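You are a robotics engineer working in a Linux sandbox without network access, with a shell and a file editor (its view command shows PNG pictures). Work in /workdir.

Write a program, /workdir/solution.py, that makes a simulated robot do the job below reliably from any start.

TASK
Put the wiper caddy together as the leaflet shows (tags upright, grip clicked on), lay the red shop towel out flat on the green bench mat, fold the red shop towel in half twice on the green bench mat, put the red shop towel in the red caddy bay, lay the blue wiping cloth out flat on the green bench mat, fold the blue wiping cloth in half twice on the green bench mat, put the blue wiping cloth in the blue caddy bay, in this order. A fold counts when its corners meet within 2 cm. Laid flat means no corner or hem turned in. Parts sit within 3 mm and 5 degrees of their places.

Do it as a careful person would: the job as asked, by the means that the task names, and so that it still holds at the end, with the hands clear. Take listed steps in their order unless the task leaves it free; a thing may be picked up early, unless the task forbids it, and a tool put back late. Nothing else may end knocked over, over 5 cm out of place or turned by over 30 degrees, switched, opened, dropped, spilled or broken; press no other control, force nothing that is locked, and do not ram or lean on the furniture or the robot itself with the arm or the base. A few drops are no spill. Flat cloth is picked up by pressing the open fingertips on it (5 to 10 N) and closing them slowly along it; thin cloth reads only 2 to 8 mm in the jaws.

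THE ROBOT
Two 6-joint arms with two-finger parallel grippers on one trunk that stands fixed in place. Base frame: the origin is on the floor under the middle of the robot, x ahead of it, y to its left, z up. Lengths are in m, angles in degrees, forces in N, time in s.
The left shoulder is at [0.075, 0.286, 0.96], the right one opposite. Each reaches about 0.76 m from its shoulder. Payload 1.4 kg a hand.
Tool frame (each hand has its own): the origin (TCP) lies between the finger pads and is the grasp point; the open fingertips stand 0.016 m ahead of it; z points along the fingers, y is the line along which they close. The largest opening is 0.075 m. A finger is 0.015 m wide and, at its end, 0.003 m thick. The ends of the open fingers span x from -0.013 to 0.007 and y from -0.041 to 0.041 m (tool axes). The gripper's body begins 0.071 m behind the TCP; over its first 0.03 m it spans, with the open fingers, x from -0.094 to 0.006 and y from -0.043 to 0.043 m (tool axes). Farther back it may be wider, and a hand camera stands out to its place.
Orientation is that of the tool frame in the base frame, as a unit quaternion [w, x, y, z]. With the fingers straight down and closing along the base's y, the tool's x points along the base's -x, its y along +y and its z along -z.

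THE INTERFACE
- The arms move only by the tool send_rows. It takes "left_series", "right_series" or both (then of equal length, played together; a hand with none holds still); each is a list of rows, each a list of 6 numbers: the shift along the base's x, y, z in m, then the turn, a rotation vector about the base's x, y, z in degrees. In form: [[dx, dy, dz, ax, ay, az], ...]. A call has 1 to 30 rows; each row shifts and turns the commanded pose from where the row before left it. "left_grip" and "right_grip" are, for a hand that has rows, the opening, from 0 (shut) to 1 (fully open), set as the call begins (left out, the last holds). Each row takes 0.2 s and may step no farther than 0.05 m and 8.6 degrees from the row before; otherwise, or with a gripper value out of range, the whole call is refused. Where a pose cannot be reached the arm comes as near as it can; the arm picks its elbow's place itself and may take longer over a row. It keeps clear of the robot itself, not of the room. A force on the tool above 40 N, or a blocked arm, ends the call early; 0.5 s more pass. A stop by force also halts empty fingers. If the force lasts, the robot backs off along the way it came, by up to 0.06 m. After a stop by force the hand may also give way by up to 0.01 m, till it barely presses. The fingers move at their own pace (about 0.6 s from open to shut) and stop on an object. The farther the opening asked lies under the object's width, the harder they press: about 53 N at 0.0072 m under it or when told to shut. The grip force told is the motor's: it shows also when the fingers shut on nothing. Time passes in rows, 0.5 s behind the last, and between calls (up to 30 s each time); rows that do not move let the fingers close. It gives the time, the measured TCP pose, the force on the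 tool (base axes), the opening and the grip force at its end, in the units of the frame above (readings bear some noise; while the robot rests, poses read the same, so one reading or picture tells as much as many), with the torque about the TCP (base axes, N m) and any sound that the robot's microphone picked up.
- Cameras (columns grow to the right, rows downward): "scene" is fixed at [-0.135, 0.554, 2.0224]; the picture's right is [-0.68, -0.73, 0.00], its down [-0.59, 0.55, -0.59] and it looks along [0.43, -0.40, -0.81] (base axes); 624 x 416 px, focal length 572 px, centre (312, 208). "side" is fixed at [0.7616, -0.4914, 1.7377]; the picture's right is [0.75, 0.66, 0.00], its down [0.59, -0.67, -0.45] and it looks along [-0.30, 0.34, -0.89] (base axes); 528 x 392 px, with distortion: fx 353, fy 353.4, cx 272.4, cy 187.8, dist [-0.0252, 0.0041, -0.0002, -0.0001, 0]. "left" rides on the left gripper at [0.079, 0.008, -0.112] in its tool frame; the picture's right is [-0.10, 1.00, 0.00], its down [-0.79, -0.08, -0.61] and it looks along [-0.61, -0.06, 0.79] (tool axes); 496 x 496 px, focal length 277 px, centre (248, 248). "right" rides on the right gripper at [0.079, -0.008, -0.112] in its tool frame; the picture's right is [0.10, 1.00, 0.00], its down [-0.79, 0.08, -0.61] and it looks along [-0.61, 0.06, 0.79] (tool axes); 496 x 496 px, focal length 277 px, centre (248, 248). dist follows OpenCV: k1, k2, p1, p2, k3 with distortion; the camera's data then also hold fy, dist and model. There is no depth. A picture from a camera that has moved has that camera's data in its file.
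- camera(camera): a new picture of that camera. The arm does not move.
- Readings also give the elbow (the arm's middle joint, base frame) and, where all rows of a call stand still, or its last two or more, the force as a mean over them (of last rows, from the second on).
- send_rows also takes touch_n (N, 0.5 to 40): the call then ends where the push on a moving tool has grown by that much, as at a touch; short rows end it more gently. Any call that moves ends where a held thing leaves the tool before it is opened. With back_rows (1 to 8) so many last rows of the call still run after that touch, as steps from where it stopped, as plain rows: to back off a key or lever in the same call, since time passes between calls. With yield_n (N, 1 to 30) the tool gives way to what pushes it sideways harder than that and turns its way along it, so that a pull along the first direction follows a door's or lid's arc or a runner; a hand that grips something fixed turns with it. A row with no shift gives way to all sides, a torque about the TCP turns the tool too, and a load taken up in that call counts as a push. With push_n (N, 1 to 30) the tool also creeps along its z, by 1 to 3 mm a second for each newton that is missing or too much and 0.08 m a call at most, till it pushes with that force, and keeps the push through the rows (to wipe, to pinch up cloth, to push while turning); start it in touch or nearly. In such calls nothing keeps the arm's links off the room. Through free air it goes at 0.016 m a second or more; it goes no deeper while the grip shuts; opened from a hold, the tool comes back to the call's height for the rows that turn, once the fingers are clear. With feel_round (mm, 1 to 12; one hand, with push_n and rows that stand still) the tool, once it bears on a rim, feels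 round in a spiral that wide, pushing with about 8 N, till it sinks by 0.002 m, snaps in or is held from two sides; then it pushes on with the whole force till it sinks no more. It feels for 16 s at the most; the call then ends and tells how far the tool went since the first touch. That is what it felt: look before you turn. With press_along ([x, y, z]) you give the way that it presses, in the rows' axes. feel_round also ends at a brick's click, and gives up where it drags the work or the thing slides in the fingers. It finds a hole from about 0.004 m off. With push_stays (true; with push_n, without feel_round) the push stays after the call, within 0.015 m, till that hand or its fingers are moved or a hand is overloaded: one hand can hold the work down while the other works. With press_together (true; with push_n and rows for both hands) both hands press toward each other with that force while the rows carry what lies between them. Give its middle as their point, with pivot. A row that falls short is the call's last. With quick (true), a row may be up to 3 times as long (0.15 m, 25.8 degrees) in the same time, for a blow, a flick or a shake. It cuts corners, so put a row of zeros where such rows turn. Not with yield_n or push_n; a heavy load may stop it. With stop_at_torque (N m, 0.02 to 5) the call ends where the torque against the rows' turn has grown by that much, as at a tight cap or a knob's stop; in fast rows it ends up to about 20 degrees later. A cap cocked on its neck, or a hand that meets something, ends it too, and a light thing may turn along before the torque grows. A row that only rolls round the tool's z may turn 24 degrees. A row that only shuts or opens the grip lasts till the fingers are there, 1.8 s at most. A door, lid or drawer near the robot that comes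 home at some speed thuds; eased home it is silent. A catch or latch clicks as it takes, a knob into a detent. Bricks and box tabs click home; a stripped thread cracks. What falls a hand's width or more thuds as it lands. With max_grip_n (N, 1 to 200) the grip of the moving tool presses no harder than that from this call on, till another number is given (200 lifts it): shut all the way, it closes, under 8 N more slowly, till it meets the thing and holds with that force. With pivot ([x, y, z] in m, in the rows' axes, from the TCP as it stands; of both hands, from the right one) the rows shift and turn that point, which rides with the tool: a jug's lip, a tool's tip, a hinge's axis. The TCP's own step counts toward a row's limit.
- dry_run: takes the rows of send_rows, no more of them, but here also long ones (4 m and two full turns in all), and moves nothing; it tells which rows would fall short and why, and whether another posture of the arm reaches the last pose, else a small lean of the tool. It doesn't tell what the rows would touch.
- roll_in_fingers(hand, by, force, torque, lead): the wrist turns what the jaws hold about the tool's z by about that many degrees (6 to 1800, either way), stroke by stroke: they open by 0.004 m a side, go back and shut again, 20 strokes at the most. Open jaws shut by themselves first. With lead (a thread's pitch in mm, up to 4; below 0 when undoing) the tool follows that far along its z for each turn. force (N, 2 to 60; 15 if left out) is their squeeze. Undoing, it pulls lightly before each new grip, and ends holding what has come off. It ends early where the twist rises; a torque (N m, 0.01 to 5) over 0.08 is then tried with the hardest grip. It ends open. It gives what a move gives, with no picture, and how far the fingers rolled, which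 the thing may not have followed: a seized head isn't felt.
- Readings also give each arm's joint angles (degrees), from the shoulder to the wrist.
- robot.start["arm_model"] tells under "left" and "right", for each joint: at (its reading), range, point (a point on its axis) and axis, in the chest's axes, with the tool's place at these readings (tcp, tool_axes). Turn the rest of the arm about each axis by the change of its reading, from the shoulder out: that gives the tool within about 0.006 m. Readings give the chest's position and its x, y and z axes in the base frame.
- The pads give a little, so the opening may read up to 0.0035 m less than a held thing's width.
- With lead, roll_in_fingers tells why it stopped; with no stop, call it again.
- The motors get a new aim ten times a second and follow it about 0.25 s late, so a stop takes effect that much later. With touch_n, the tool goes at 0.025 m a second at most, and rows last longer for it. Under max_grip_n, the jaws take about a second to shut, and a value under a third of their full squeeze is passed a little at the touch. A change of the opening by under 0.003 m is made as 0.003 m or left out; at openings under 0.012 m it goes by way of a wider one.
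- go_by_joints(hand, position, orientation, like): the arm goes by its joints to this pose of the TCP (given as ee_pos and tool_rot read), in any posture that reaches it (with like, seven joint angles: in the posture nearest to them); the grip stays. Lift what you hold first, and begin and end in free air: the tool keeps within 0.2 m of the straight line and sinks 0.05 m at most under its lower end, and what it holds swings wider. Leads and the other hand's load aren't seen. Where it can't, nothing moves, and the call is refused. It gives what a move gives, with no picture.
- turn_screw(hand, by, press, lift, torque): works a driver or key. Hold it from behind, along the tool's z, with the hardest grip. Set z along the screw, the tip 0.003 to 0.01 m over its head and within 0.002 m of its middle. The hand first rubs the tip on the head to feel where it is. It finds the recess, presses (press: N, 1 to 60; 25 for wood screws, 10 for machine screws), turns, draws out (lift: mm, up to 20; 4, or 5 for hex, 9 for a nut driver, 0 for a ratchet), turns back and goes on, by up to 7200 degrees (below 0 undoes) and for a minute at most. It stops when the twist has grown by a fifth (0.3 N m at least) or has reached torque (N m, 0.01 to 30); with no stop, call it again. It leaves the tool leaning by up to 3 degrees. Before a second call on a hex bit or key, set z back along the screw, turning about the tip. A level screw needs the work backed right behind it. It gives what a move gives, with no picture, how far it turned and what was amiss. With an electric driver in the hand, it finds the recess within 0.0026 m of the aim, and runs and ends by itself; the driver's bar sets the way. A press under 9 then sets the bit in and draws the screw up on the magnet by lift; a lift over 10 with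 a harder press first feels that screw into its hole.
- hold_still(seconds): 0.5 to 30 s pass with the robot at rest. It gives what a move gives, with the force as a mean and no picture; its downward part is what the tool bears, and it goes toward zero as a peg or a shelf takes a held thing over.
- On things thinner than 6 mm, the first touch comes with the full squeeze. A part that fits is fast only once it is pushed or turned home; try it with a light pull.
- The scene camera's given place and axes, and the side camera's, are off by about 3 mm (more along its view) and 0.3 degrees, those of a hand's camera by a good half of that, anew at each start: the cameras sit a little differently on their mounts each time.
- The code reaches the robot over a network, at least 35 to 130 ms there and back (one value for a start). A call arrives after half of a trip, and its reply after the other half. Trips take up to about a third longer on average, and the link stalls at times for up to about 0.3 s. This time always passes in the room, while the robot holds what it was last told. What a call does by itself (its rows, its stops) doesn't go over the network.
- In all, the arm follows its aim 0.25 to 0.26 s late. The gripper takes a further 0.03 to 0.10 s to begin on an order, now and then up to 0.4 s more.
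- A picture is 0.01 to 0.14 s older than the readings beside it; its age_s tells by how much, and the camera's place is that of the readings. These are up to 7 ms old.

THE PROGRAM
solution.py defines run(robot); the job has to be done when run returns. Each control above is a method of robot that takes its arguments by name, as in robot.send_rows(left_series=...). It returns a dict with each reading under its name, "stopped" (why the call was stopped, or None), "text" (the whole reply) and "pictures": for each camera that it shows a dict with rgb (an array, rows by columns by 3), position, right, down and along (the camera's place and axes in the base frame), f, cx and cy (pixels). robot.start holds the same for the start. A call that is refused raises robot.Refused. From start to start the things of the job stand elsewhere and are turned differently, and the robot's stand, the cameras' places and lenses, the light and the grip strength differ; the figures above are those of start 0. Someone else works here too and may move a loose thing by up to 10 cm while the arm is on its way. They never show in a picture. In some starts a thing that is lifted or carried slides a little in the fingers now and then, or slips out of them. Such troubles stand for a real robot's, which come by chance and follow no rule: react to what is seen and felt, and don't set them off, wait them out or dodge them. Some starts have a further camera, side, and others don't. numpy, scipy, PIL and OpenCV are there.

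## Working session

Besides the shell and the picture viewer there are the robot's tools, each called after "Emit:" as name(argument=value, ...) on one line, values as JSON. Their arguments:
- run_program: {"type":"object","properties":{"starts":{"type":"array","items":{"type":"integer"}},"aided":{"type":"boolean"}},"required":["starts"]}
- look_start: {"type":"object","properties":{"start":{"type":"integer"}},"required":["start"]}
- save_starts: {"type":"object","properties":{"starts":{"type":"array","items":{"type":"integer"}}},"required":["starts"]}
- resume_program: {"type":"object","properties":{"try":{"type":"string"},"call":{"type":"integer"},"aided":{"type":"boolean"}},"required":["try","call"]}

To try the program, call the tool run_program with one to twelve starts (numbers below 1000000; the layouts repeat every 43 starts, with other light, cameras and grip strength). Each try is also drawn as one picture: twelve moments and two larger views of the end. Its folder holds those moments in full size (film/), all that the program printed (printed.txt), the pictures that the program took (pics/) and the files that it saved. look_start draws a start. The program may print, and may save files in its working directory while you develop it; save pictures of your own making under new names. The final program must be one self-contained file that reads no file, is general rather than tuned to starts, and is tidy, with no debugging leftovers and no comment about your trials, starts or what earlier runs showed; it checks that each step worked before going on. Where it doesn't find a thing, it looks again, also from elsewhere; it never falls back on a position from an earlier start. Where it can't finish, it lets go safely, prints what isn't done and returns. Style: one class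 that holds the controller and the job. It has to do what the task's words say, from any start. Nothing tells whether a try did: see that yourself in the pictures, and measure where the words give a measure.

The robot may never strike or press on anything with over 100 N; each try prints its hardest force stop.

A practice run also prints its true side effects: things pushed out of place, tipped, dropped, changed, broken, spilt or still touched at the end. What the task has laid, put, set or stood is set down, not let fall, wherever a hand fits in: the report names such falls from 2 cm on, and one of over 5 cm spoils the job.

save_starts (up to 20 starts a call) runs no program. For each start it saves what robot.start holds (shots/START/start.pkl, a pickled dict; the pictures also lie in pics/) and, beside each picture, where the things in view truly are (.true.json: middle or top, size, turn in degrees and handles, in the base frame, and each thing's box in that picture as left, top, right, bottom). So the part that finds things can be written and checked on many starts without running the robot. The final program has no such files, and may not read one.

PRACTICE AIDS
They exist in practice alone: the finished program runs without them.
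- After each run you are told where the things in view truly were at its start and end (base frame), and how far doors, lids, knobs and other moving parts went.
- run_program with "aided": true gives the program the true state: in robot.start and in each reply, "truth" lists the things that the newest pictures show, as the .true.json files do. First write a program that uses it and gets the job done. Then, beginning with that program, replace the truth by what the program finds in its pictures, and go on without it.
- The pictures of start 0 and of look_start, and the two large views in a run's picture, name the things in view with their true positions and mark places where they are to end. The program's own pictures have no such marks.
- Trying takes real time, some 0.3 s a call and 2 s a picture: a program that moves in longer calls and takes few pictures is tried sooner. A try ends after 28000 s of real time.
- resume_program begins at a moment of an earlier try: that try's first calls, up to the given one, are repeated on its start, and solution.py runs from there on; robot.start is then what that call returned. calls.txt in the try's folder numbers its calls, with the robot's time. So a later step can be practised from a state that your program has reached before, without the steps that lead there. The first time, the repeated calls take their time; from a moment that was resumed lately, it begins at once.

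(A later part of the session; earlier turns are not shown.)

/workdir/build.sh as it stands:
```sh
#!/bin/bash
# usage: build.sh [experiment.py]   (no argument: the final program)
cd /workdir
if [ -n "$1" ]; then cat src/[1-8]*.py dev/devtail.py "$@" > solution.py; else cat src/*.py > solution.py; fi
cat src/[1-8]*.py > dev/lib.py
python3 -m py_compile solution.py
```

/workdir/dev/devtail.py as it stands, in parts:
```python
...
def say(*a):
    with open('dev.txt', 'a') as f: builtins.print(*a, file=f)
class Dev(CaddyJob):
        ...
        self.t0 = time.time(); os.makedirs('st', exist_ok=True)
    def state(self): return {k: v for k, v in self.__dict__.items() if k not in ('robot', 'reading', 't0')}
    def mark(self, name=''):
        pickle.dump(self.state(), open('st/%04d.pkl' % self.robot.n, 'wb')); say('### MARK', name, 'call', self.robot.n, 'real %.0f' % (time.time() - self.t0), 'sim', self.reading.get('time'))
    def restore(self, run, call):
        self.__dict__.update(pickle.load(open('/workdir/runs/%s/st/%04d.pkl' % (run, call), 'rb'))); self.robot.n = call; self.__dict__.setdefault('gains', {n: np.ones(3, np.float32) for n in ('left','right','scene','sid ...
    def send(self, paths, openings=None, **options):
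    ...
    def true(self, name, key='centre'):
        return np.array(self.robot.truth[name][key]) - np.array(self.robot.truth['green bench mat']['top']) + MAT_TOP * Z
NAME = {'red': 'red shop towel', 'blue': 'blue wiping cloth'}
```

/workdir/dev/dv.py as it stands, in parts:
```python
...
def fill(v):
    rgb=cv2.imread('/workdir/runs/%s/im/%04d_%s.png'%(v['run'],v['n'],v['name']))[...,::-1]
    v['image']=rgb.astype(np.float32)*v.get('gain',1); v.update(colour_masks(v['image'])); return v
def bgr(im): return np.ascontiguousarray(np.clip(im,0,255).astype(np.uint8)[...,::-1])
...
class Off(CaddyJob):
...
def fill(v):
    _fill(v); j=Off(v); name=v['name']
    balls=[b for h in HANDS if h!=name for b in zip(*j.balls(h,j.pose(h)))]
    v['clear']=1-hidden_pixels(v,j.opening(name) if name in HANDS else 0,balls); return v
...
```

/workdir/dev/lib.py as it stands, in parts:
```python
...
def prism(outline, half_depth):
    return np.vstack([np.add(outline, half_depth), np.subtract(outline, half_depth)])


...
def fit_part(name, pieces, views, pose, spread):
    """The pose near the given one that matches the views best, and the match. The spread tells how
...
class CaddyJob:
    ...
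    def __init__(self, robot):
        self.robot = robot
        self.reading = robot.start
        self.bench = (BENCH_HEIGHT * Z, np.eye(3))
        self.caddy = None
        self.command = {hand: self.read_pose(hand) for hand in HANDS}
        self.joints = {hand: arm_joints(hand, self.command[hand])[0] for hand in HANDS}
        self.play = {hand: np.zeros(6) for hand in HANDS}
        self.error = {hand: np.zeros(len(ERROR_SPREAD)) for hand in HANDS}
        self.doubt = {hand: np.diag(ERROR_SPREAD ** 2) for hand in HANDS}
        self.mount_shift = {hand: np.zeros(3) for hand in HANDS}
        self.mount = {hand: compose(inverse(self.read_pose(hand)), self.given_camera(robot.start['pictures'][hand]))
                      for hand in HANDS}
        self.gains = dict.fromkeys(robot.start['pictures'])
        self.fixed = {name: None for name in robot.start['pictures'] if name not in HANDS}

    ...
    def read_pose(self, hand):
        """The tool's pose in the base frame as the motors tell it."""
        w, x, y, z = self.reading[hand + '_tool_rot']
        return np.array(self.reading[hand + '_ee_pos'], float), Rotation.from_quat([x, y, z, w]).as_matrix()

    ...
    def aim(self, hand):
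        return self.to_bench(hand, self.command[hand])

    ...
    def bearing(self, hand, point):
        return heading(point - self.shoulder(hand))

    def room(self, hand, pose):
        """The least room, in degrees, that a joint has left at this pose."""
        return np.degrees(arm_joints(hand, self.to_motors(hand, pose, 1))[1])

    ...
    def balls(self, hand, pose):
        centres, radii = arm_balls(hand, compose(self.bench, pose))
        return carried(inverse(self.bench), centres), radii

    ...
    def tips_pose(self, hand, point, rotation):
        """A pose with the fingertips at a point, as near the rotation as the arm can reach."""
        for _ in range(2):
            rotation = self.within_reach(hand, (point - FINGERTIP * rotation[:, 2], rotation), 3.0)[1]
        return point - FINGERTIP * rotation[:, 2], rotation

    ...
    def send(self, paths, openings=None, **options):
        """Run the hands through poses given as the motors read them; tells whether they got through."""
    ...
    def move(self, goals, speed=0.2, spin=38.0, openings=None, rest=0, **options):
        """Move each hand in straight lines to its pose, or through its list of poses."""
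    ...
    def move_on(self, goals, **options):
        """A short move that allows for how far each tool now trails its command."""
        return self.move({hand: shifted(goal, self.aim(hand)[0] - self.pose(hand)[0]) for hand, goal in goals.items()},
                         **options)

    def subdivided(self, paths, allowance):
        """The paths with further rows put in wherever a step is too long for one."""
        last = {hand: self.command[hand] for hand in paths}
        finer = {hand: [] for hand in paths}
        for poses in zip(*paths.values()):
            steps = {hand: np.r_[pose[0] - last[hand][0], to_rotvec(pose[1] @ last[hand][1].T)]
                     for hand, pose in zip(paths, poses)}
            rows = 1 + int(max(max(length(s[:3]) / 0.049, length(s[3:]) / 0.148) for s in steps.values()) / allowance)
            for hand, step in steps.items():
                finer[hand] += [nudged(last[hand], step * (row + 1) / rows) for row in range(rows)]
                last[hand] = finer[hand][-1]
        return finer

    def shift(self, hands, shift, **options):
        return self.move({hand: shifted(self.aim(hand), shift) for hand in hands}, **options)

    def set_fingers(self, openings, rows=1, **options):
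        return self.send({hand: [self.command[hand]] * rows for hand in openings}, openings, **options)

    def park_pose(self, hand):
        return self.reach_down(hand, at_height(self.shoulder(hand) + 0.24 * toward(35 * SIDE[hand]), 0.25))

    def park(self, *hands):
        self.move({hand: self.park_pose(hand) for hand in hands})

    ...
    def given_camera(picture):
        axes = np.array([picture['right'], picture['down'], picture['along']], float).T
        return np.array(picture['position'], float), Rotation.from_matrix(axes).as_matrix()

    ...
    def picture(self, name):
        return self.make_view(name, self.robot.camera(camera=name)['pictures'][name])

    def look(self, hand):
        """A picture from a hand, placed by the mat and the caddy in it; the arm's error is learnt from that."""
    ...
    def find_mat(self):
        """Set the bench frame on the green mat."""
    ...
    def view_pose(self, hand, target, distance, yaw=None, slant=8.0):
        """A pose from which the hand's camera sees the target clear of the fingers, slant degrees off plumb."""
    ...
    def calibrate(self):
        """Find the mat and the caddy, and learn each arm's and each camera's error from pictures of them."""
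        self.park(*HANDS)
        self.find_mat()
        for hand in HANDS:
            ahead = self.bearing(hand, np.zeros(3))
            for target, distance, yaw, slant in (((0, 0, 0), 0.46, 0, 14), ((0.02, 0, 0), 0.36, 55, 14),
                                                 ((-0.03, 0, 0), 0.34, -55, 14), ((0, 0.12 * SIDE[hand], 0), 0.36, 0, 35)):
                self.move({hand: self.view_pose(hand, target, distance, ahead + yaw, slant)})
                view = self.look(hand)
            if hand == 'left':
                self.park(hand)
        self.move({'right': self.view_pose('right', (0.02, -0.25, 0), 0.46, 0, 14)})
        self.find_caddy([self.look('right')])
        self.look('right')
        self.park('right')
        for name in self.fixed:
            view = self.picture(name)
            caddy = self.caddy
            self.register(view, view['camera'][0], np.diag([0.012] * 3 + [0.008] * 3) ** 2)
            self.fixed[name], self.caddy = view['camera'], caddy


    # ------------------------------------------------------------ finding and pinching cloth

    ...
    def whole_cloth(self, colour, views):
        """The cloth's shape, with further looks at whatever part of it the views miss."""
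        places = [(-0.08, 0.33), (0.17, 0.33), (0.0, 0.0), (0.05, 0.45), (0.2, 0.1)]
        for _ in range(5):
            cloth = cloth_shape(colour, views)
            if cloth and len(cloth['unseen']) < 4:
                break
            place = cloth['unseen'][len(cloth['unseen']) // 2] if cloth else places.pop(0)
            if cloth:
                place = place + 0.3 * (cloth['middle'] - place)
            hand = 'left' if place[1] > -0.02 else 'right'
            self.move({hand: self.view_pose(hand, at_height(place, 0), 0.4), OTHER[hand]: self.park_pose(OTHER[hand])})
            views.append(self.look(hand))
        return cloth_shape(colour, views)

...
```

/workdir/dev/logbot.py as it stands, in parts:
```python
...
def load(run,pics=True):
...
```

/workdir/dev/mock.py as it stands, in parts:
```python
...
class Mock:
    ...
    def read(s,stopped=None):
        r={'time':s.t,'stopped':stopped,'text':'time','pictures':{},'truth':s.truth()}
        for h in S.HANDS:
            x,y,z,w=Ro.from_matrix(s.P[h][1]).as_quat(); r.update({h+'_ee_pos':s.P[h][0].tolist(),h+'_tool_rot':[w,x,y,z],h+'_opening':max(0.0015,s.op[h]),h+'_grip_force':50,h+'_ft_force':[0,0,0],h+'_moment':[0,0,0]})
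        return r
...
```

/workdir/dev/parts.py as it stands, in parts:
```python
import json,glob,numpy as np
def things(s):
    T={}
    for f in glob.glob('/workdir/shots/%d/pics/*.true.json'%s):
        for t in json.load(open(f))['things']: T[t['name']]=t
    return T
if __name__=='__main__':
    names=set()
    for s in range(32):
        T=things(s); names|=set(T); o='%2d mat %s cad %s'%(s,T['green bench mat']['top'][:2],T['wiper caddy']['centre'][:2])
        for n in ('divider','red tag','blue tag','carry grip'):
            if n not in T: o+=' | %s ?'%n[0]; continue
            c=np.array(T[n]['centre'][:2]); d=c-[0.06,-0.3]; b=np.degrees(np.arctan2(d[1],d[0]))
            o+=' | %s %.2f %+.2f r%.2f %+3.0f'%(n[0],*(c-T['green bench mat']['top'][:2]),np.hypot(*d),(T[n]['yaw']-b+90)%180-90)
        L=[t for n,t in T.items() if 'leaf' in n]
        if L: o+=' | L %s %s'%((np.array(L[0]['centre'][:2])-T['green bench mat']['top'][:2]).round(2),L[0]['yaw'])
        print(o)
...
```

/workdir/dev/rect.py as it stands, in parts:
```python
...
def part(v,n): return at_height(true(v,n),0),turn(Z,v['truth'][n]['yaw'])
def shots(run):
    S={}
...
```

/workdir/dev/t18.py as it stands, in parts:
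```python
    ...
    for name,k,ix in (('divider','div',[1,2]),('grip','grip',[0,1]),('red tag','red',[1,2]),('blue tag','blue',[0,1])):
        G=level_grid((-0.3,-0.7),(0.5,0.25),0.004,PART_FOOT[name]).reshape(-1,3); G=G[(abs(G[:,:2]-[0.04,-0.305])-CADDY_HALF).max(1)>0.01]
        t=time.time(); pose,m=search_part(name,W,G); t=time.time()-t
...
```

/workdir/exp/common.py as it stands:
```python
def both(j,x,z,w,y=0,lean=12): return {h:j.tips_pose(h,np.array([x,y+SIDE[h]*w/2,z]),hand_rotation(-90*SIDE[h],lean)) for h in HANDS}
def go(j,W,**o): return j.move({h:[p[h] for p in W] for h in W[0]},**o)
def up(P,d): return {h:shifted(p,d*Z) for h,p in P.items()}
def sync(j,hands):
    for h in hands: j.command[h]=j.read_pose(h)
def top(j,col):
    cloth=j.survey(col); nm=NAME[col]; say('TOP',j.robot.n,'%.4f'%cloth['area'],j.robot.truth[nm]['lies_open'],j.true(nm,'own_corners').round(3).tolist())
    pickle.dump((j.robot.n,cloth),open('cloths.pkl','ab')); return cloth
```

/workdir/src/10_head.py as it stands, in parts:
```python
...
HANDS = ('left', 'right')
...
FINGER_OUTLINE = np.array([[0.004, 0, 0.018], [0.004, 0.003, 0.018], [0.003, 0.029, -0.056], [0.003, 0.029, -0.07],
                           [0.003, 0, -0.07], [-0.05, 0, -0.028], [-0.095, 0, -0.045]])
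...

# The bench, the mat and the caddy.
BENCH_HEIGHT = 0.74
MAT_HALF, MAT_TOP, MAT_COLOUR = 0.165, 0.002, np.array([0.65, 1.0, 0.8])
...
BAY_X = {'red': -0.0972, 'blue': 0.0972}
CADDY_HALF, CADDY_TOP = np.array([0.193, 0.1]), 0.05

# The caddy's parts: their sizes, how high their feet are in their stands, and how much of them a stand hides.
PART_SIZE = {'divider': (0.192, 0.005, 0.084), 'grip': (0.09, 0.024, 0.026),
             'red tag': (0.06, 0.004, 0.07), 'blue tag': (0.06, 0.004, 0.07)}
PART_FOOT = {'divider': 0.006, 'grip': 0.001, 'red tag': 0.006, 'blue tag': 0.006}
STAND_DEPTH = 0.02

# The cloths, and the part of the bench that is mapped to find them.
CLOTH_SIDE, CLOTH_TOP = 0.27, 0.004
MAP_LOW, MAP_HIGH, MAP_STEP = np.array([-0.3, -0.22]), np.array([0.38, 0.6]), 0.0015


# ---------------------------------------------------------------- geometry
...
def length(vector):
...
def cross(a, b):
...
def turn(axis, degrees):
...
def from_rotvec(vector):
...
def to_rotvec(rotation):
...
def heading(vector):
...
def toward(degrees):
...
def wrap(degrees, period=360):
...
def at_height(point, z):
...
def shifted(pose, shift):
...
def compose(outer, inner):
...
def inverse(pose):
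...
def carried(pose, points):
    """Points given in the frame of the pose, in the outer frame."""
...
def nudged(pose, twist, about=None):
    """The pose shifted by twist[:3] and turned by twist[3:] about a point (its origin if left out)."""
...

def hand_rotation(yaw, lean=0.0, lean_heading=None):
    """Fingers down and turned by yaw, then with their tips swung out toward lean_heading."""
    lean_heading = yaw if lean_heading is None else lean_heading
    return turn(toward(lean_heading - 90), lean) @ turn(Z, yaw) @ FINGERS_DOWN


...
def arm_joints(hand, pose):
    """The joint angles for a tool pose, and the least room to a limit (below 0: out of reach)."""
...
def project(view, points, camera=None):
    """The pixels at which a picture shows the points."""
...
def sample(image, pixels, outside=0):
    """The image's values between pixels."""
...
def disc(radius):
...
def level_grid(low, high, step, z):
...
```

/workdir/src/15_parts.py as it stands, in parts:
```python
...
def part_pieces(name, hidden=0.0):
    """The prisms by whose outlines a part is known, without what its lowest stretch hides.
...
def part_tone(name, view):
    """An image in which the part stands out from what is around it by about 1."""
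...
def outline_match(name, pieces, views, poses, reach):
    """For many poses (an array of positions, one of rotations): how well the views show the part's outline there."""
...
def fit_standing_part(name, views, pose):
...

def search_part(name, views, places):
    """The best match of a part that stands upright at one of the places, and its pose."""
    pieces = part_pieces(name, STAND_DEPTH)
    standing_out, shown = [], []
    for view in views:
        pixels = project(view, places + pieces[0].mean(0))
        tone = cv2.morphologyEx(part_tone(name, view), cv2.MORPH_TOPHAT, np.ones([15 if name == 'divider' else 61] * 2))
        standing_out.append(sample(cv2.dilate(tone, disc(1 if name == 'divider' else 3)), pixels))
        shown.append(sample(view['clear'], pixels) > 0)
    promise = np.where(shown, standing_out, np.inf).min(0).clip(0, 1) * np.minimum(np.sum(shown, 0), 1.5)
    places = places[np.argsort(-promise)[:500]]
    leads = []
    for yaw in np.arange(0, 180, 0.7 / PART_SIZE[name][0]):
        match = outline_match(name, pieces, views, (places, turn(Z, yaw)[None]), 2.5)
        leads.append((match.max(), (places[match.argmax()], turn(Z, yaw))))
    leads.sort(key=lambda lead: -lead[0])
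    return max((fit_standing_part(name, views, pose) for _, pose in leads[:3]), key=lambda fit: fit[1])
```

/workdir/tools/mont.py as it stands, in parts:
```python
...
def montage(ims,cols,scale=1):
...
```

```bash
cd /workdir && python3 - <<'EOF'
p='src/15_parts.py'; s=open(p).read()
s=s[:s.index('def search_part')]+'''def search_part(name, views, places):
    """The pose, upright at one of the places, at which the views show the part best, and the match."""
    pieces = part_pieces(name, STAND_DEPTH)
    inner = np.vstack([0.6 * piece + 0.4 * piece.mean(0) for piece in pieces])
    widest = np.ones([15 if name == 'divider' else 81] * 2, np.uint8)
    lacks = [view['clear'] * (1 - np.tanh(cv2.dilate(cv2.morphologyEx(part_tone(name, view), cv2.MORPH_TOPHAT, widest), disc(2))))
             for view in views]

    def promise(points):
        lack = np.max([sample(image, project(view, points)) for view, image in zip(views, lacks)], 0)
        return (1 - lack) * np.any([sample(view['clear'], project(view, points)) for view in views], 0)

    places = places[np.argsort(-promise(places + pieces[0].mean(0)))[:2500]]
    leads = []
    for yaw in np.arange(0, 180, 0.7 / PART_SIZE[name][0]):
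        likely = places[np.argsort(-promise(places[:, None] + inner @ turn(Z, -yaw)).mean(1))[:400]]
        match = outline_match(name, pieces, views, (likely, turn(Z, yaw)[None]), 2.5)
        leads.append((match.max(), (likely[match.argmax()], turn(Z, yaw))))
    leads.sort(key=lambda lead: -lead[0])
    return max((fit_standing_part(name, views, pose) for _, pose in leads[:4]), key=lambda fit: fit[1])
'''
open(p,'w').write(s)
EOF
./build.sh exp/common.py exp/e10.py; cd dev; sed -i 's/level_grid((-0.3,-0.7),(0.5,0.25)/level_grid((-0.18,-0.62),(0.45,0.2)/' t18.py; (python3 t18.py 0 1 2 3 4 10 > /tmp/a &  python3 t18.py 11 13 16 19 21 25 > /tmp/b; wait); cat /tmp/a /tmp/b | cut -d'|' -f1 | sed 's/(2nd //;s/ tag//' | paste - - - -
```

```text
 0 divider  3.5s 0.63 0.35) +0.6 -0.4 +0.2 	 0 grip     1.8s 0.70 0.35) +1.0 -1.6 -0.5 	 0 red  0.9s 0.47 0.26) +0.2 +1.2 -1.6 	 0 blue 1.1s 0.49 0.26) +2.5 +1.3 -1.2 
 1 divider  3.5s 0.63 0.33) +1.2 +1.5 +0.6 	 1 grip     1.9s 0.74 0.42) +2.2 -1.3 +1.1 	 1 red  1.2s 0.59 0.18) +1.9 +1.1 +0.7 	 1 blue 1.0s 0.56 0.20) +0.8 +2.2 -0.6 
 2 divider  3.8s 0.57 0.34) +0.7 -1.7 -0.3 	 2 grip     1.6s 0.61 0.32) +0.9 +0.3 -1.9 	 2 red  1.0s 0.51 0.28) +1.0 -0.6 +0.4 	 2 blue 0.9s 0.44 0.27) +0.2 +0.2 -0.8 
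 3 divider  3.5s 0.58 0.40) -0.1 -0.7 +0.1 	 3 grip     1.8s 0.64 0.28) +1.9 -0.1 -0.5 	 3 red  1.0s 0.45 0.26) +0.8 +0.5 -0.3 	 3 blue 1.2s 0.53 0.28) +2.7 -0.2 -1.4 
 4 divider  3.2s 0.56 0.32) +0.6 -1.6 -0.3 	 4 grip     1.6s 0.67 0.29) -0.7 -0.5 -0.7 	 4 red  1.0s 0.51 0.31) +0.6 -1.8 -0.1 	 4 blue 1.2s 0.47 0.27) +0.9 -0.3 -1.2 
10 divider  3.7s 0.58 0.28) +0.8 -0.6 +0.4 	10 grip     1.9s 0.45 0.29) +2.1 +0.5 +0.1 	10 red  1.2s 0.50 0.23) +0.7 -0.0 -0.6 	10 blue 1.2s 0.42 0.25) +2.5 +1.2 -0.7 
11 divider  3.3s 0.69 0.29) +1.2 -0.6 +0.2 	11 grip     1.8s 0.52 0.32) -1.2 -0.1 +0.8 	11 red  1.0s 0.57 0.30) +1.0 +0.3 -0.6 	11 blue 1.2s 0.57 0.28) +0.9 +0.4 -1.6 
13 divider  3.1s 0.61 0.36) +0.3 -1.3 +0.3 	13 grip     1.8s 0.67 0.32) -0.0 -1.0 +0.6 	13 red  1.0s 0.50 0.25) +0.6 -0.3 -1.5 	13 blue 1.2s 0.56 0.27) +1.8 -0.3 -2.4 
16 divider  3.4s 0.66 0.35) +0.6 +0.6 +0.5 	16 grip     2.0s 0.67 0.37) -0.1 -0.0 -0.7 	16 red  1.2s 0.55 0.25) +0.7 +1.5 -0.8 	16 blue 1.0s 0.50 0.29) -0.3 +1.8 +0.3 
19 divider  3.6s 0.61 0.29) +0.5 -1.2 -0.1 	19 grip     1.9s 0.58 0.38) +3.0 -0.8 +0.5 	19 red  1.1s 0.55 0.20) +1.1 -0.3 +0.7 	19 blue 1.1s 0.48 0.20) +1.2 +0.6 -0.7 
21 divider  3.5s 0.55 0.26) +0.4 +0.8 -0.1 	21 grip     1.6s 0.64 0.29) +0.4 -0.2 -0.7 	21 red  0.9s 0.53 0.30) -0.1 +1.0 -0.5 	21 blue 1.1s 0.60 0.30) +0.8 -0.9 +1.8 
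25 divider  3.7s 0.45 0.36) -0.8 -2.6 -0.0 	25 grip     1.8s 0.64 0.28) -0.8 -0.8 -0.1 	25 red  1.0s 0.59 0.28) -0.9 -1.8 -0.6 	25 blue 1.2s 0.57 0.27) +0.2 -2.6 -1.5 
```

```bash
cd /workdir && cat > src/30_assembly.py <<'EOF'

    # ------------------------------------------------------------ finding and taking the parts

    def gap_to_things(self, hand, pose, opening, but=None):
        """The least distance from a hand to the caddy and the parts, and from all but its fingers to the bench."""
        centres, radii = (values[2:] for values in self.balls(hand, pose))
        gaps = [(centres[:, 2] - radii).min()]
        finger = np.vstack([np.linspace(a, b, 5) for a, b in itertools.combinations(FINGER_OUTLINE + opening / 2 * Y, 2)])
        centres = np.vstack([centres, carried(pose, finger), carried(pose, finger * [1, -1, 1])])
        radii = np.r_[radii, np.zeros(2 * len(finger))]
        boxes = [(compose(self.caddy, (np.array(foot), np.eye(3))), size) for foot, size in CADDY_WALLS]
        for place, size in boxes + [(place, PART_SIZE[name]) for name, place in self.parts.items() if name != but]:
            off = abs(carried(inverse(place), centres) - size[2] / 2 * Z) - np.array(size) / 2
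            gaps.append((length(np.maximum(off, 0)) + np.minimum(off.max(1), 0) - radii).min())
        return min(gaps)

    def fly(self, goals, height=0.15, **options):
        """Move the hands to their poses over the top of everything on the bench."""
        return self.move({hand: [(at_height(position, max(position[2], height)), rotation)
                                 for position, rotation in (self.aim(hand), goal)] + [goal]
                          for hand, goal in goals.items()}, **options)

    def find_part(self, name):
        """Search the bench for a part, and make sure of it from close by; gives the close views."""
        places = level_grid((-0.18, -0.66), (0.45, 0.2), 0.004, PART_FOOT[name]).reshape(-1, 3)
        places = places[(abs(carried(inverse(self.caddy), places)[:, :2]) - CADDY_HALF).max(1) > 0.01]
        for attempt in range(4):
            if attempt or not self.overview:
                self.overview = []
                for target, yaw in (((0.2, -0.08, 0), 20), ((0.25, -0.35, 0), -5), ((0.15, -0.48, 0), -45), ((-0.04, -0.5, 0), -75)):
                    self.fly({'right': self.view_pose('right', target, 0.4, yaw + 12 * attempt, 26)}, openings={'right': 0.0})
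                    self.overview.append(self.look('right'))
            place = search_part(name, self.overview, places)[0]
            views = self.inspect_part(name, place)
            if views:
                return views
            if attempt:
                places = places[length(places - place[0]) > 0.03]
        raise RuntimeError(f'the {name} is not to be found standing on the bench')

    def inspect_part(self, name, place):
        """Fix a part's pose from two close views; gives them, or None if the part is not there."""
        views = []
        top = carried(place, PART_SIZE[name][2] * Z)
        for off in (-45, 15):
            self.fly({'right': self.view_pose('right', top, 0.24, self.bearing('right', top) + off, 28)}, openings={'right': 0.03})
            views.append(self.look('right'))
        near = level_grid(place[0] - 0.012, place[0] + 0.012, 0.003, PART_FOOT[name]).reshape(-1, 3)
        place, match = search_part(name, views, near)
        say('INSPECT', name, match, place[0], heading(place[1][:, 0]))
        if match < PART_MATCH:
            return None
        self.parts[name] = place
        return views

    def plan_grasp(self, name, opening):
        """The hand and the most upright pose in which it can take a part across its thickness."""
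        place, (_, _, height), loose = self.parts[name], PART_SIZE[name], name == 'grip'
        choices = itertools.product(range(-24, 67, 3), range(-45, 46, 3) if loose else [0], (0, 8, -8, 16, -16),
                                    (0, 0.008, 0.016, -0.016), HANDS if loose else ['right'], (0, 180))

        def cost(choice):
            lean, roll, skew, nearer, hand, _ = choice
            return np.hypot(lean, 1.5 * roll) + abs(skew) + 700 * abs(nearer) + 5 * (hand == 'left')

        for lean, roll, skew, nearer, hand, way in sorted(choices, key=cost):
            rotation = turn(Z, way + skew) @ turn(X, roll) @ hand_rotation(0, lean)
            held = (height - 0.006 + 0.004 * (not loose)) * Z - nearer * toward(way) - 0.004 * rotation[:, 2]
            pose = compose(place, (held, rotation))
            if arm_joints(hand, compose(self.bench, pose))[1] < -0.2:
                continue
            path = [pose, shifted(pose, 0.03 * Z), shifted(pose, -0.02 * pose[1][:, 2])]
            if all(self.room(hand, p) > 3 and self.gap_to_things(hand, p, opening, name) > 0.003 for p in path):
                say('GRASP', name, hand, lean, roll, skew, nearer)
                return hand, pose
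        raise RuntimeError(f'the {name} is out of reach')

    def take_part(self, name, views):
        """Grasp a part and lift it clear; gives the hand and the part's pose in it, or None if that failed."""
        thickness = PART_SIZE[name][1]
        opening = thickness + 0.02
        hand, grasp = self.plan_grasp(name, opening)
        if hand == 'left':
            self.park('right')
        self.fly({hand: shifted(grasp, -0.04 * grasp[1][:, 2])}, openings={hand: opening}, max_grip_n=200)
        view = self.look(hand)
        say('LAST', fit_standing_part(name, [view], self.parts[name])[1])
        if fit_standing_part(name, [view], self.parts[name])[1] < PART_MATCH - 0.1:
            return None
        place = fit_standing_part(name, views + [view], self.parts[name])[0]
        grasp = compose(place, compose(inverse(self.parts.pop(name)), grasp))
        self.move({hand: shifted(grasp, -0.015 * grasp[1][:, 2])}, speed=0.06)
        self.move_on({hand: grasp}, speed=0.04)
        held = compose(inverse(self.pose(hand)), place)
        self.set_fingers({hand: 0.0})
        lifted = self.opening(hand) > thickness - 0.0036 and self.shift([hand], 0.035 * Z, speed=0.05)
        return (hand, held) if lifted and self.opening(hand) > thickness - 0.0036 else None

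    def bring_nearer(self, name, hand, held):
        """Set a part that was taken at a slant down on the mat, where the right hand can take it from above."""
        rotation = self.aim(hand)[1]
        place = np.array([-0.01, -0.04, MAT_TOP]), turn(Z, heading((rotation @ held[1])[:, 0]))
        pose = compose(place, inverse(held))
        self.fly({hand: shifted(pose, 0.012 * Z)}, 0.13)
        self.move_on({hand: shifted(pose, -0.002 * Z)}, speed=0.03)
        self.set_fingers({hand: PART_SIZE[name][1] + 0.014})
        self.shift([hand], -0.04 * pose[1][:, 2], speed=0.08)
        if hand == 'left':
            self.fly({hand: self.park_pose(hand)})
        return place

    # ------------------------------------------------------------ putting the caddy together

    def seat_of(self, name):
        """Where a part belongs."""
        position, yaw = PART_SEAT[name]
        return compose(self.caddy, (np.array(position), turn(Z, yaw)))

    def watch_pose(self, name):
        """The pose from which the left hand's camera watches a part's seat."""
        target = self.seat_of(name)[0] + 0.04 * Z
        return self.view_pose('left', target, *((0.32, -70, 52) if 'tag' in name else (0.38, -55, 55)))

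    def in_hand(self, name, held):
        """The pose of a part in the right hand as both hands' cameras show it; None if they do not."""
        views = [self.look(hand) for hand in HANDS]
        tool = self.pose('right')
        fits = [fit_part(name, part_pieces(name), views, compose(tool, held), np.array([0.003 * k, 0.001, 0.003 * k, 0.01, 0.04 * k, 0.01]))
                for k in (1, 3)]
        place, match = fits[fits[1][1] > fits[0][1] + 0.04]
        say('INHAND', name, [f[1] for f in fits], *[(compose(inverse(compose(tool, held)), f[0])[0] * 1000, np.degrees(to_rotvec(compose(tool, held)[1].T @ f[0][1]))) for f in fits])
        return compose(inverse(tool), place) if match > PART_MATCH - 0.15 else None

    def fit_in(self, name, held):
        """Carry the part in the right hand to its seat and put it in; tells whether it went home."""
        across = np.sign(held[1][1, 1]) * Y
        held = held[0] * [1, 0, 1], from_rotvec(np.cross(held[1][:, 1], across)) @ held[1]
        held = max((compose(held, (np.zeros(3), turn(Z, way))) for way in (0, 180)),
                   key=lambda held: self.room('right', compose(self.seat_of(name), inverse(held))))
        corner, mouth = PART_SIZE[name][0] / 2 * X, PART_MOUTH[name]

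        def tool(along, aside, height, rise=0.0):
            tilt = from_rotvec(rise / PART_SIZE[name][0] * Y)
            return compose(compose(self.seat_of(name), (corner + [along, aside, height] - tilt @ corner, tilt)), inverse(held))

        def height_left():
            return carried(inverse(self.seat_of(name)), compose(self.pose('right'), held)[0])[2]

        self.fly({'right': tool(0, 0, mouth + 0.025), 'left': self.watch_pose(name)}, 0.19)
        held = self.in_hand(name, held)
        if held is None:
            return False
        self.report(name, held)
        if name == 'grip':
            self.move({'right': tool(0, 0, mouth + 0.008)}, speed=0.05)
            self.move_on({'right': tool(0, 0, mouth + 0.002)}, speed=0.03)
            self.report(name, held)
            self.move_on({'right': tool(0, 0, mouth - 0.005)}, speed=0.03)
            self.report(name, held)
            self.send({'right': [self.command['right']] * 5}, push_n=25, feel_round=4)
            self.command['right'] = self.read_pose('right')
            self.report(name, held)
        else:
            lead, wall = (0.002, 0.0) if name == 'divider' else (0.004, 0.005)
            self.move({'right': tool(-lead, wall, mouth + 0.011, 0.011)}, speed=0.05)
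            self.move_on({'right': tool(-lead, wall, mouth + 0.005, 0.011)}, speed=0.03)
            self.report(name, held)
            self.move_on({'right': [tool(-lead, -wall, mouth + 0.005, 0.011), tool(-lead, -wall, mouth - 0.005, 0.011),
                                    tool(0.005, -wall, mouth - 0.005, 0.011), tool(0.004, -wall, mouth - 0.007),
                                    tool(0, 0, mouth - 0.012)]}, speed=0.02, spin=8)
            self.report(name, held)
            if height_left() > mouth - 0.006:
                return False
            lowest = next(h for h in np.arange(-0.003, mouth, 0.002) if self.gap_to_things('right', tool(0, 0, h), 0.01) > 0.001)
            self.move({'right': tool(0, 0, lowest)}, speed=0.03)
            self.report(name, held)
        return True

    def assemble(self, name):
        views = self.find_part(name)
        for _ in range(4):
            taken = self.take_part(name, views)
            if taken and name == 'grip' and (taken[0] == 'left' or self.pose('right')[1][2, 2] > -0.99):
                views = self.inspect_part(name, self.bring_nearer(name, *taken)) or self.find_part(name)
            elif taken:
                self.mark('taken')
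                done = self.fit_in(name, taken[1]) or self.fit_in(name, taken[1])
                self.set_fingers({'right': PART_SIZE[name][1] + 0.012})
                self.shift(['right'], 0.06 * Z, speed=0.08)
                self.parts[name] = self.seat_of(name)
                return done
            else:
                views = self.find_part(name)
EOF
python3 - <<'EOF'
p='src/10_head.py'; s=open(p).read()
s=s.replace("""STAND_DEPTH = 0.02
""","""STAND_DEPTH = 0.02
# Where their feet belong in the caddy's frame (place and yaw), and how high above that they begin to go in.
PART_SEAT = {'divider': ((0, 0, 0.004), 90), 'grip': ((0, 0, 0.074), 90),
             'red tag': ((-0.099, 0.1028, 0.003), 0), 'blue tag': ((0.099, 0.1028, 0.003), 0)}
PART_MOUTH = {'divider': 0.046, 'grip': 0.014, 'red tag': 0.033, 'blue tag': 0.033}
PART_MATCH = 0.36
""")
s=s.replace("""CADDY_HALF, CADDY_TOP = np.array([0.193, 0.1]), 0.05
""","""CADDY_HALF, CADDY_TOP = np.array([0.193, 0.1]), 0.05
CADDY_WALLS = [((0, 0.0985, 0), (0.386, 0.003, 0.05)), ((0, -0.0985, 0), (0.386, 0.003, 0.05)),
               ((0.1915, 0, 0), (0.003, 0.2, 0.05)), ((-0.1915, 0, 0), (0.003, 0.2, 0.05))]
""")
open(p,'w').write(s)
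p='src/20_core.py'; s=open(p).read()
s=s.replace("""        self.caddy = None
""","""        self.caddy = None
        self.parts = {}
        self.overview = []
""")
a=s.index("        return self.move({hand: shifted(goal, self.aim(hand)[0]"); b=s.index("    def subdivided")
s=s[:a]+'''        trail = {hand: twist_between(self.pose(hand), self.aim(hand)) for hand in goals}
        return self.move({hand: [nudged(pose, trail[hand]) for pose in (goal if isinstance(goal, list) else [goal])]
                          for hand, goal in goals.items()}, **options)

'''+s[b:]
open(p,'w').write(s)
p='src/10_head.py'; s=open(p).read()
s=s.replace('''def hand_rotation(''','''def twist_between(start, end):
    return np.r_[end[0] - start[0], to_rotvec(end[1] @ start[1].T)]


def hand_rotation(''')
open(p,'w').write(s)
p='dev/devtail.py'; s=open(p).read()
s=s.replace("NAME = {","""    def report(self, name, held=None):
        for h in HANDS: self.picture(h)
        t = self.robot.truth; n = {'grip': 'carry grip'}.get(name, name); o = ''
        if 'wiper caddy' in t:
            c = t['wiper caddy']; R = turn(Z, c['yaw'] + 90); p = R.T @ (np.array(t[n]['centre']) - c['centre']) + [0, 0.004, 0.025 - PART_SIZE[name][2] / 2] - PART_SEAT[name][0]
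            o = 'true %s yaw %.0f tilt %s caddy %s' % ((turn(Z, -PART_SEAT[name][1]) @ p * 1000).round(0), wrap(t[n].get('yaw', 0) - c['yaw'] - 90 - PART_SEAT[name][1], 180), t[n].get('tilt'), (self.true('wiper caddy')[:2] * 1000 - [40, -301]).round())
        if held:
            b = compose(inverse(self.seat_of(name)), compose(self.pose('right'), held)); o += ' belief %s %s' % ((b[0] * 1000).round(1), np.degrees(to_rotvec(b[1])).round(1))
        say('REPORT', self.robot.n, name, o)
NAME = {""")
open(p,'w').write(s)
EOF
cat > exp/e11.py <<'EOF'
def run(robot):
    j=Dev(robot); j.calibrate(); j.mark('cal')
    for name in PART_SIZE:
        try: say('DONE',name,j.assemble(name)); j.report(name)
        except RuntimeError as e: say('ERR',e)
        j.mark(name)
    j.fly({h:j.park_pose(h) for h in HANDS}); j.mark('end')
EOF
sed -i "s/if k not in ('robot', 'reading', 't0')}/if k not in ('robot', 'reading', 't0', 'overview')}/; s/self.robot.n = call;/self.robot.n = call; self.overview = []; self.__dict__.setdefault('parts', {});/" dev/devtail.py
sed -i 's/place, match = fits\[fits\[1\]\[1\] > fits\[0\]\[1\] + 0.04\]/place, match = fits[int(fits[1][1] > fits[0][1] + 0.04)]/' src/30_assembly.py
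./build.sh exp/common.py exp/e11.py
cat > dev/t19.py <<'EOF'
from dv import *
import lib,time
from parts import things
lib.say=lambda *a: print(*a[2:],end=' | ')
for s in range(32):
    T=things(s); m=np.array(T['green bench mat']['top'])-[0,0,0.002]
    j=Off({'bench':(m,np.eye(3)),'caddy':(np.array([0.04,-0.305,0]),np.eye(3))}); P={n:(at_height(np.array(T[k]['centre'])-m,PART_FOOT[n]),turn(Z,T[k]['yaw'])) for n,k in zip(PART_SIZE,('divider','carry grip','red tag','blue tag'))}
    j.parts=dict(P); print(s,end=': '); t=time.time()
    for n in P:
        try:
            if n in('grip','blue tag'): j.plan_grasp(n,PART_SIZE[n][1]+0.02)
        except RuntimeError as e: print(e,end=' | ')
        j.parts[n]=j.seat_of(n)
    print('%.1f'%(time.time()-t))
EOF
cd dev; python3 t19.py | paste - -
```

```text
0: the grip is out of reach | right 42 0 0 0 | 20.1	1: right 42 39 8 -0.016 | right 39 0 0 0 | 13.3
2: right -15 18 8 0 | right 33 0 0 0 | 1.9	3: right -9 27 0 0 | right 63 0 -8 0 | 2.2
4: right 0 -24 0 0 | right 27 0 0 0 | 1.6	5: right 0 -21 0 0 | right 42 0 0 0 | 1.2
6: right 0 12 0 0 | right 27 0 0 0 | 0.4	7: right 24 -6 0 0 | right 48 0 0 0 | 0.7
8: right 12 -6 0 0 | right 27 0 0 0 | 0.2	9: right 24 3 0 0 | right 45 0 0 0 | 0.7
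10: right 33 -6 0 0 | right 33 0 0 0 | 1.4	11: right 9 -3 0 0 | right 54 0 0 0 | 0.4
12: right 12 0 0 0 | right 39 0 0 0 | 0.4	13: right 0 -21 0 0 | right 66 0 0 0 | 1.2
14: right -12 12 0 0 | right 45 0 0 0 | 0.5	15: right -3 18 0 0 | right 36 0 0 0 | 0.6
16: right -9 15 0 0 | right 57 0 0 0 | 0.7	17: right 0 21 0 0 | right 48 0 0 0 | 1.1
18: right -12 21 0 0 | right 39 0 0 0 | 1.3	19: right 39 21 16 0 | right 30 0 0 0 | 7.9
20: right 30 -12 0 0 | right 48 0 0 0 | 1.4	21: right 18 -24 0 0 | right 6 0 0 0 | 2.0
22: right -3 0 8 0 | right 39 0 0 0 | 0.4	23: right 30 9 0 0 | right 39 0 0 0 | 1.3
24: right 0 -24 0 0 | right 57 0 0 0 | 1.6	25: right 39 6 0 0 | right 39 0 0 0 | 2.1
26: right 27 27 0 0 | right 33 0 0 0 | 3.5	27: right -9 24 0 0 | right 42 0 0 0 | 1.7
28: right -6 24 0 0 | right 36 0 0 0 | 1.6	29: right 36 0 0 0 | right 39 0 0 0 | 1.6
30: right -15 18 0 0 | right 12 0 0 0 | 1.0	31: right -6 30 0 0 | right 54 0 0 0 | 2.6
```

```bash
cd /workdir/dev; python3 - <<'EOF'
from rect import *
ims=[]
for s in (0,1,2):
    run='017_start%d'%s; V=views(run,False); S=shots(run); last=V[max(V)]; L=part(last,'leaflet'); print(last['truth']['leaflet'])
    for v in [fill(V[S['wide'][3]]),fill([v for v in V.values() if v['name']=='scene'][-1])]:
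        im=bgr(v['image'])
        P=np.array([(-0.21,-0.0965,0.002),(0.21,-0.0965,0.002),(0.21,0.027,0.265),(-0.21,0.027,0.265)])
        cv2.polylines(im,[project(v,carried(L,P)).round().astype(np.int32)],True,(255,0,255),1); ims.append(im[::-1,::-1] if v['name']!='scene' else im[:,:496])
cv2.imwrite('/workdir/v/a.png',montage(ims[::2]+ims[1::2],3,0.8))
EOF
```

```text
{'name': 'leaflet', 'centre': [0.744, 0.055, 0.873], 'size': [0.42, 0.193, 0.265], 'yaw': -86.0, 'tilt': 0, 'foot_top_z': [0.74, 1.005]}
{'name': 'leaflet', 'centre': [0.773, 0.06, 0.873], 'size': [0.42, 0.193, 0.265], 'yaw': -104.0, 'tilt': 0, 'foot_top_z': [0.74, 1.005]}
{'name': 'leaflet', 'centre': [0.827, -0.129, 0.873], 'size': [0.42, 0.193, 0.265], 'yaw': -83.0, 'tilt': 0, 'foot_top_z': [0.74, 1.005]}
```

View /workdir/v/a.png

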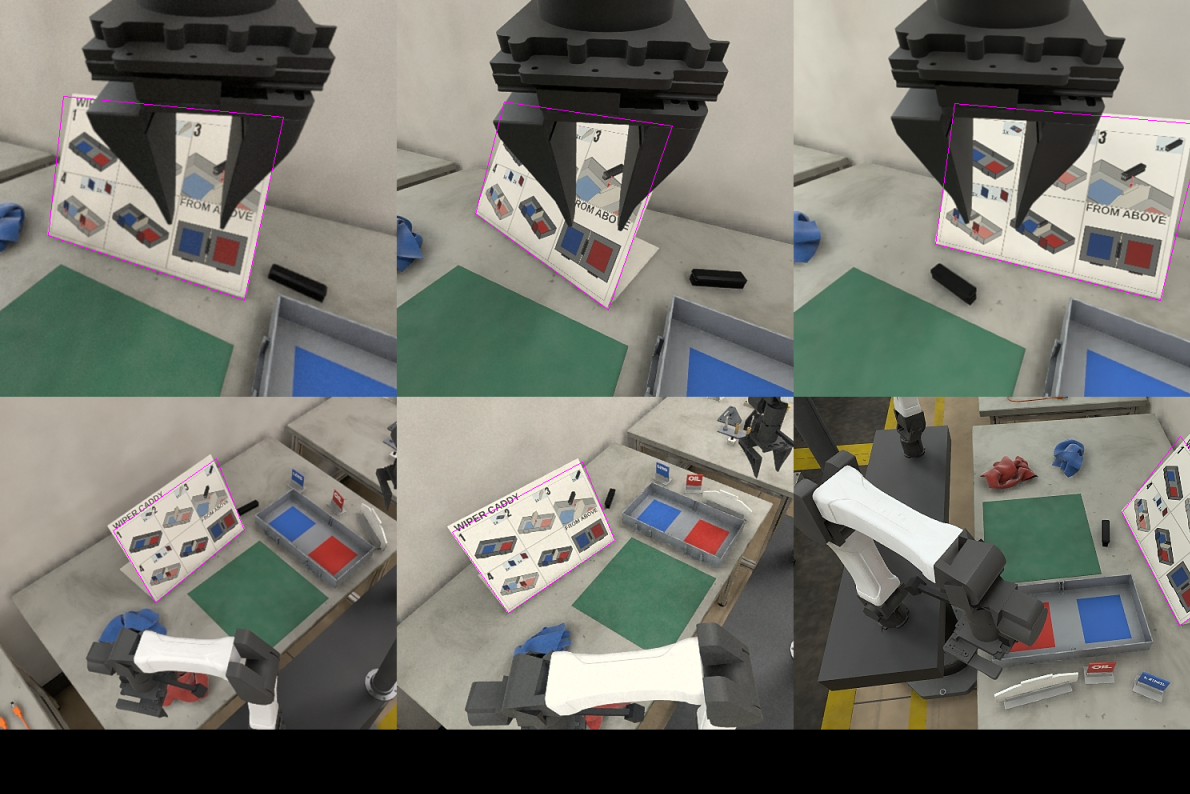

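```bash
cd /workdir && python3 - <<'EOF'
p='src/15_parts.py'; s=open(p).read()
s+='''

def search_leaflet(views):
    """The pose of the leaflet, which leans back beyond the mat: the middle of its lower edge, with z up along it."""
    _, width, height = LEAFLET_SIZE
    sheet = [prism([(0, -width / 2, 0), (0, width / 2, 0), (0, width / 2, height), (0, -width / 2, height)], 0.001 * X)]
    places = level_grid((0.17, -0.25), (0.42, 0.25), 0.008, 0.001).reshape(-1, 3)
    rotations = [turn(Z, yaw) @ turn(Y, LEAFLET_LEAN) for yaw in range(-24, 25, 2)]
    match = np.array([outline_match('divider', sheet, views, (places, rotation[None]), 4.0) for rotation in rotations])
    rotation, place = np.unravel_index(match.argmax(), match.shape)
    return places[place], rotations[rotation]
'''
open(p,'w').write(s)
p='src/10_head.py'; s=open(p).read()
s=s.replace("""
# The caddy's parts: their""","""LEAFLET_SIZE, LEAFLET_LEAN = (0.02, 0.42, 0.306), 30

# The caddy's parts: their""").replace("# The bench, the mat and the caddy.","# The bench, the mat, the caddy and the leaflet.")
open(p,'w').write(s)
p='src/20_core.py'; s=open(p).read()
s=s.replace("""        self.caddy = None
""","""        self.caddy = self.leaflet = None
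""")
s=s.replace("""        self.find_mat()
        for hand""","""        self.find_mat()
        views = []
        for hand""").replace("                view = self.look(hand)\n            if hand ==","                views.append(self.look(hand))\n            if hand ==")
s=s.replace("""        self.look('right')
        self.park('right')""","""        views = [views[0], views[4], self.look('right')]
        self.park('right')""")
s=s.replace("""view['camera'], caddy
""","""view['camera'], caddy
            views.append(view)
        self.leaflet = search_leaflet(views)
""")
open(p,'w').write(s)
p='src/30_assembly.py'; s=open(p).read()
s=s.replace("""for foot, size in CADDY_WALLS]
""","""for foot, size in CADDY_WALLS]
        boxes.append((self.leaflet, LEAFLET_SIZE))
""")
a=s.index("    def plan_grasp"); b=s.index("    def take_part")
s=s[:a]+'''    def plan_grasp(self, name):
        """The hand, its most upright pose and the opening with which it can take a part across its thickness."""
        place, (_, thickness, height), loose = self.parts[name], PART_SIZE[name], name == 'grip'
        if loose:
            choices = itertools.product(range(-25, 61, 5), range(-44, 45, 4), range(-45, 46, 15), (0, 0.015, -0.015, 0.03, -0.03))
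        else:
            choices = itertools.product(range(-24, 67, 3), [0], range(-15, 16, 5), (0, 0.008, 0.015))
        choices = sorted(choices, key=lambda c: np.hypot(c[0], 1.5 * c[1]) + abs(c[2]) + 700 * abs(c[3]))
        for (lean, roll, skew, nearer), way in itertools.product(choices, (0, 180)):
            rotation = turn(Z, way + skew) @ turn(X, roll) @ hand_rotation(0, lean)
            pose = compose(place, ((height - (0.002 if loose else 0.001)) * Z - nearer * toward(way), rotation))
            pose = shifted(pose, (-0.011 if loose else -0.01) * (1 + rotation[2, 2]) * Z)
            if arm_joints('right', compose(self.bench, pose))[1] < -0.12:
                continue
            opening = (thickness + 0.02 * np.sin(np.radians(abs(skew)))) / np.cos(np.radians(skew)) + 0.015
            path = [pose, shifted(pose, 0.03 * Z), shifted(pose, -0.02 * pose[1][:, 2])]
            if all(self.room('right', p) > 3 and self.gap_to_things('right', p, opening, name) > 0.003 for p in path):
                say('GRASP', name, lean, roll, skew, nearer, way)
                return pose, opening
        raise RuntimeError(f'the {name} is out of reach')

'''+s[b:]
s=s.replace("""        opening = thickness + 0.02
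        hand, grasp = self.plan_grasp(name, opening)
        if hand == 'left':
            self.park('right')
""","""        hand = 'right'
        grasp, opening = self.plan_grasp(name)
""").replace("""        if hand == 'left':
            self.fly({hand: self.park_pose(hand)})
""","").replace("(taken[0] == 'left' or self.pose('right')[1][2, 2] > -0.99)","self.pose('right')[1][2, 2] > -0.998")
open(p,'w').write(s)
EOF
./build.sh exp/common.py exp/e11.py; cd dev
python3 - <<'EOF'
from rect import *
import time
for s in (0,1,2,19):
    run='017_start%d'%s; V=views(run,False); L=part(V[max(V)],'leaflet'); vs=[v for v in V.values() if 'support' in v and v['n']<25]; vs=[vs[0],vs[4],vs[9]]+[v for v in V.values() if 'tool' not in v and v['n']>20]
    t=time.time(); p=search_leaflet([fill(v) for v in vs]); print(s,p[0],heading(p[1][:,0]),carried(L,(0,-0.0965,0)),heading(L[1][:,1]),time.time()-t)
EOF
cat > t19.py <<'EOF'
from dv import *
import lib,time
from parts import things
lib.say=lambda *a: print(*a[2:],end=' | ')
for s in map(int,sys.argv[1:]):
    T=things(s); m=np.array(T['green bench mat']['top'])-[0,0,0.002]
    j=Off({'bench':(m,np.eye(3)),'caddy':(np.array([0.04,-0.305,0]),np.eye(3))}); P={n:(at_height(np.array(T[k]['centre'])-m,PART_FOOT[n]),turn(Z,T[k]['yaw'])) for n,k in zip(PART_SIZE,('divider','carry grip','red tag','blue tag'))}
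    pic=pickle.load(open('/workdir/shots/%d/start.pkl'%s,'rb'))['pictures']['scene']
    v=dict(image=pic['rgb'].astype(np.float32),clear=np.ones(pic['rgb'].shape[:2],np.uint8),camera=compose(inverse(j.bench),j.given_camera(pic)),focus=np.array([pic['f']]*2),centre=np.array([pic['cx'],pic['cy']]),lens=np.zeros(2))
    j.leaflet=search_leaflet([v]); j.parts=dict(P); print(s,j.leaflet[0][:2].round(2),end=': '); t=time.time()
    for n in P:
        try:
            if n in('grip','blue tag'): j.plan_grasp(n)
        except RuntimeError as e: print(e,end=' | ')
        j.parts[n]=j.seat_of(n)
    print('%.1f'%(time.time()-t))
EOF
python3 t19.py 0 1 19 25 3 13 26 31 2 11 | paste - -
```

```text
0 [0.226 0.046 0.001] 3.9999999999959996 [0.2227 0.0483 0.    ] 4.000000000085999 2.8990776538848877
1 [0.258 0.086 0.001] -15.999999999983999 [0.2544 0.0833 0.    ] -13.999999999896 2.3157684803009033
2 [ 0.306 -0.138  0.001] 5.999999999993999 [ 0.3062 -0.1408  0.    ] 7.000000000083014 3.0199050903320312
19 [0.234 0.086 0.001] -7.999999999991999 [0.2324 0.0824 0.    ] -7.999999999901983 2.4608688354492188
0 [0.23 0.04]: the grip is out of reach | 42 0 0 0 0 | 6.7	1 [0.26 0.08]: 45 40 45 0 180 | 39 0 0 0 0 | 4.4
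19 [0.23 0.09]: 45 0 30 0 180 | 30 0 0 0 0 | 1.5	25 [ 0.31 -0.05]: 40 8 0 0 0 | 39 0 0 0 0 | 0.3
3 [ 0.31 -0.06]: -10 28 0 0 180 | 66 0 -5 0 0 | 0.4	13 [ 0.32 -0.02]: 10 -20 0 0 0 | 63 0 -5 0 0 | 0.2
26 [ 0.28 -0.03]: 40 20 0 0 180 | 33 0 0 0 0 | 0.4	31 [0.31 0.01]: 0 32 0 0 0 | 54 0 0 0 0 | 0.4
2 [ 0.31 -0.13]: 30 -20 0 0 0 | 33 0 0 0 0 | 0.3	11 [ 0.25 -0.06]: 10 0 0 0 0 | 54 0 0 0 0 | 0.1
```

```bash
cd /workdir && python3 - <<'EOF'
p='src/30_assembly.py'; s=open(p).read()
s=s.replace("range(-25, 61, 5), range(-44, 45, 4), range(-45, 46, 15)","range(-25, 56, 5), range(-32, 33, 4), range(-30, 31, 15)")
s=s.replace('''    def plan_grasp(self, name):
        """The hand, its most upright pose and the opening with which it can take a part across its thickness."""
        place, (_, thickness, height), loose = self.parts[name], PART_SIZE[name], name == 'grip'
''','''    def plan_grasp(self, name, place):
        """The most upright pose, and the opening, to take a part across its thickness; None if there is none."""
        (_, thickness, height), loose = PART_SIZE[name], name == 'grip'
''')
s=s.replace('''        raise RuntimeError(f'the {name} is out of reach')

''','''        return None

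    def swivel_grip(self):
        """Push one end of the grip round with the shut fingers, so that it comes to lie fit for grasping."""
        place = self.parts['grip']
        for angle, end in itertools.product((45, -45, 60, -60, 30, -30), (1, -1)):
            pivot = carried(place, -0.021 * end * X)
            touch = carried(place, (0.036 * end, -0.016 * end * np.sign(angle), 0.015))
            arc = [pivot + turn(Z, a) @ (touch - pivot) for a in np.linspace(-12 * np.sign(angle), angle, 5)]
            arc = [arc[0] + 0.025 * Z] + arc + [arc[-1] + 0.025 * Z]
            for off in (90, -90, 70, -70, 110, -110, 45, -45, 0):
                path = [self.tips_pose('right', point, hand_rotation(self.bearing('right', touch) + off)) for point in arc]
                if all(self.room('right', pose) > 2 and self.gap_to_things('right', pose, 0, 'grip') > 0.003 for pose in path):
                    if not self.plan_grasp('grip', nudged(place, np.r_[0, 0, 0, np.radians(angle) * Z], pivot)):
                        break
                    say('SWIVEL', '', angle, end, off)
                    self.fly({'right': path[0]}, openings={'right': 0.0})
                    self.move({'right': path[1:]}, speed=0.05)
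                    return
        raise RuntimeError('the grip is out of reach')

''')
s=s.replace("""        grasp, opening = self.plan_grasp(name)
""","""        plan = self.plan_grasp(name, self.parts[name])
        if plan is None and name != 'grip':
            raise RuntimeError(f'the {name} is out of reach')
        if plan is None:
            return self.swivel_grip()
        grasp, opening = plan
""")
s=s.replace("""            else:
                views = self.find_part(name)""","""            else:
                self.overview = []
                views = self.find_part(name)""")
open(p,'w').write(s)
p='dev/t19.py'; s=open(p).read()
s=s.replace("j.plan_grasp(n)","j.plan_grasp(n,P[n]) or j.swivel_grip()").replace("    j.leaflet=","    j.fly=j.move=lambda *a,**k:0; j.leaflet=")
open(p,'w').write(s)
EOF
./build.sh exp/common.py exp/e11.py; cd dev; python3 t19.py 0 1 19 25; cd ..; python3 dev/mock.py 0; grep -E "INSPECT|ERR" /tmp/mock/x_start0/dev.txt | head -3
```

```text
0 [0.23 0.04]: 45 0 -15 0 0 | -45 -1 0 | 42 0 0 0 0 | 6.3
1 [0.26 0.08]: the grip is out of reach | 39 0 0 0 0 | 6.4
19 [0.23 0.09]: 45 0 30 0 180 | 30 0 0 0 0 | 1.3
25 [ 0.31 -0.05]: 40 8 0 0 0 | 39 0 0 0 0 | 0.3
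ok sim 244 real 40
INSPECT divider 0.023055286486100703 [0.012  0.0821 0.006 ] 62.294794681097734
INSPECT divider 0.01837731488948887 [-0.018   0.0685  0.006 ] 113.05692860426919
INSPECT divider 0.09157117095058057 [-0.1614 -0.3724  0.006 ] 0.045474264177168607
```

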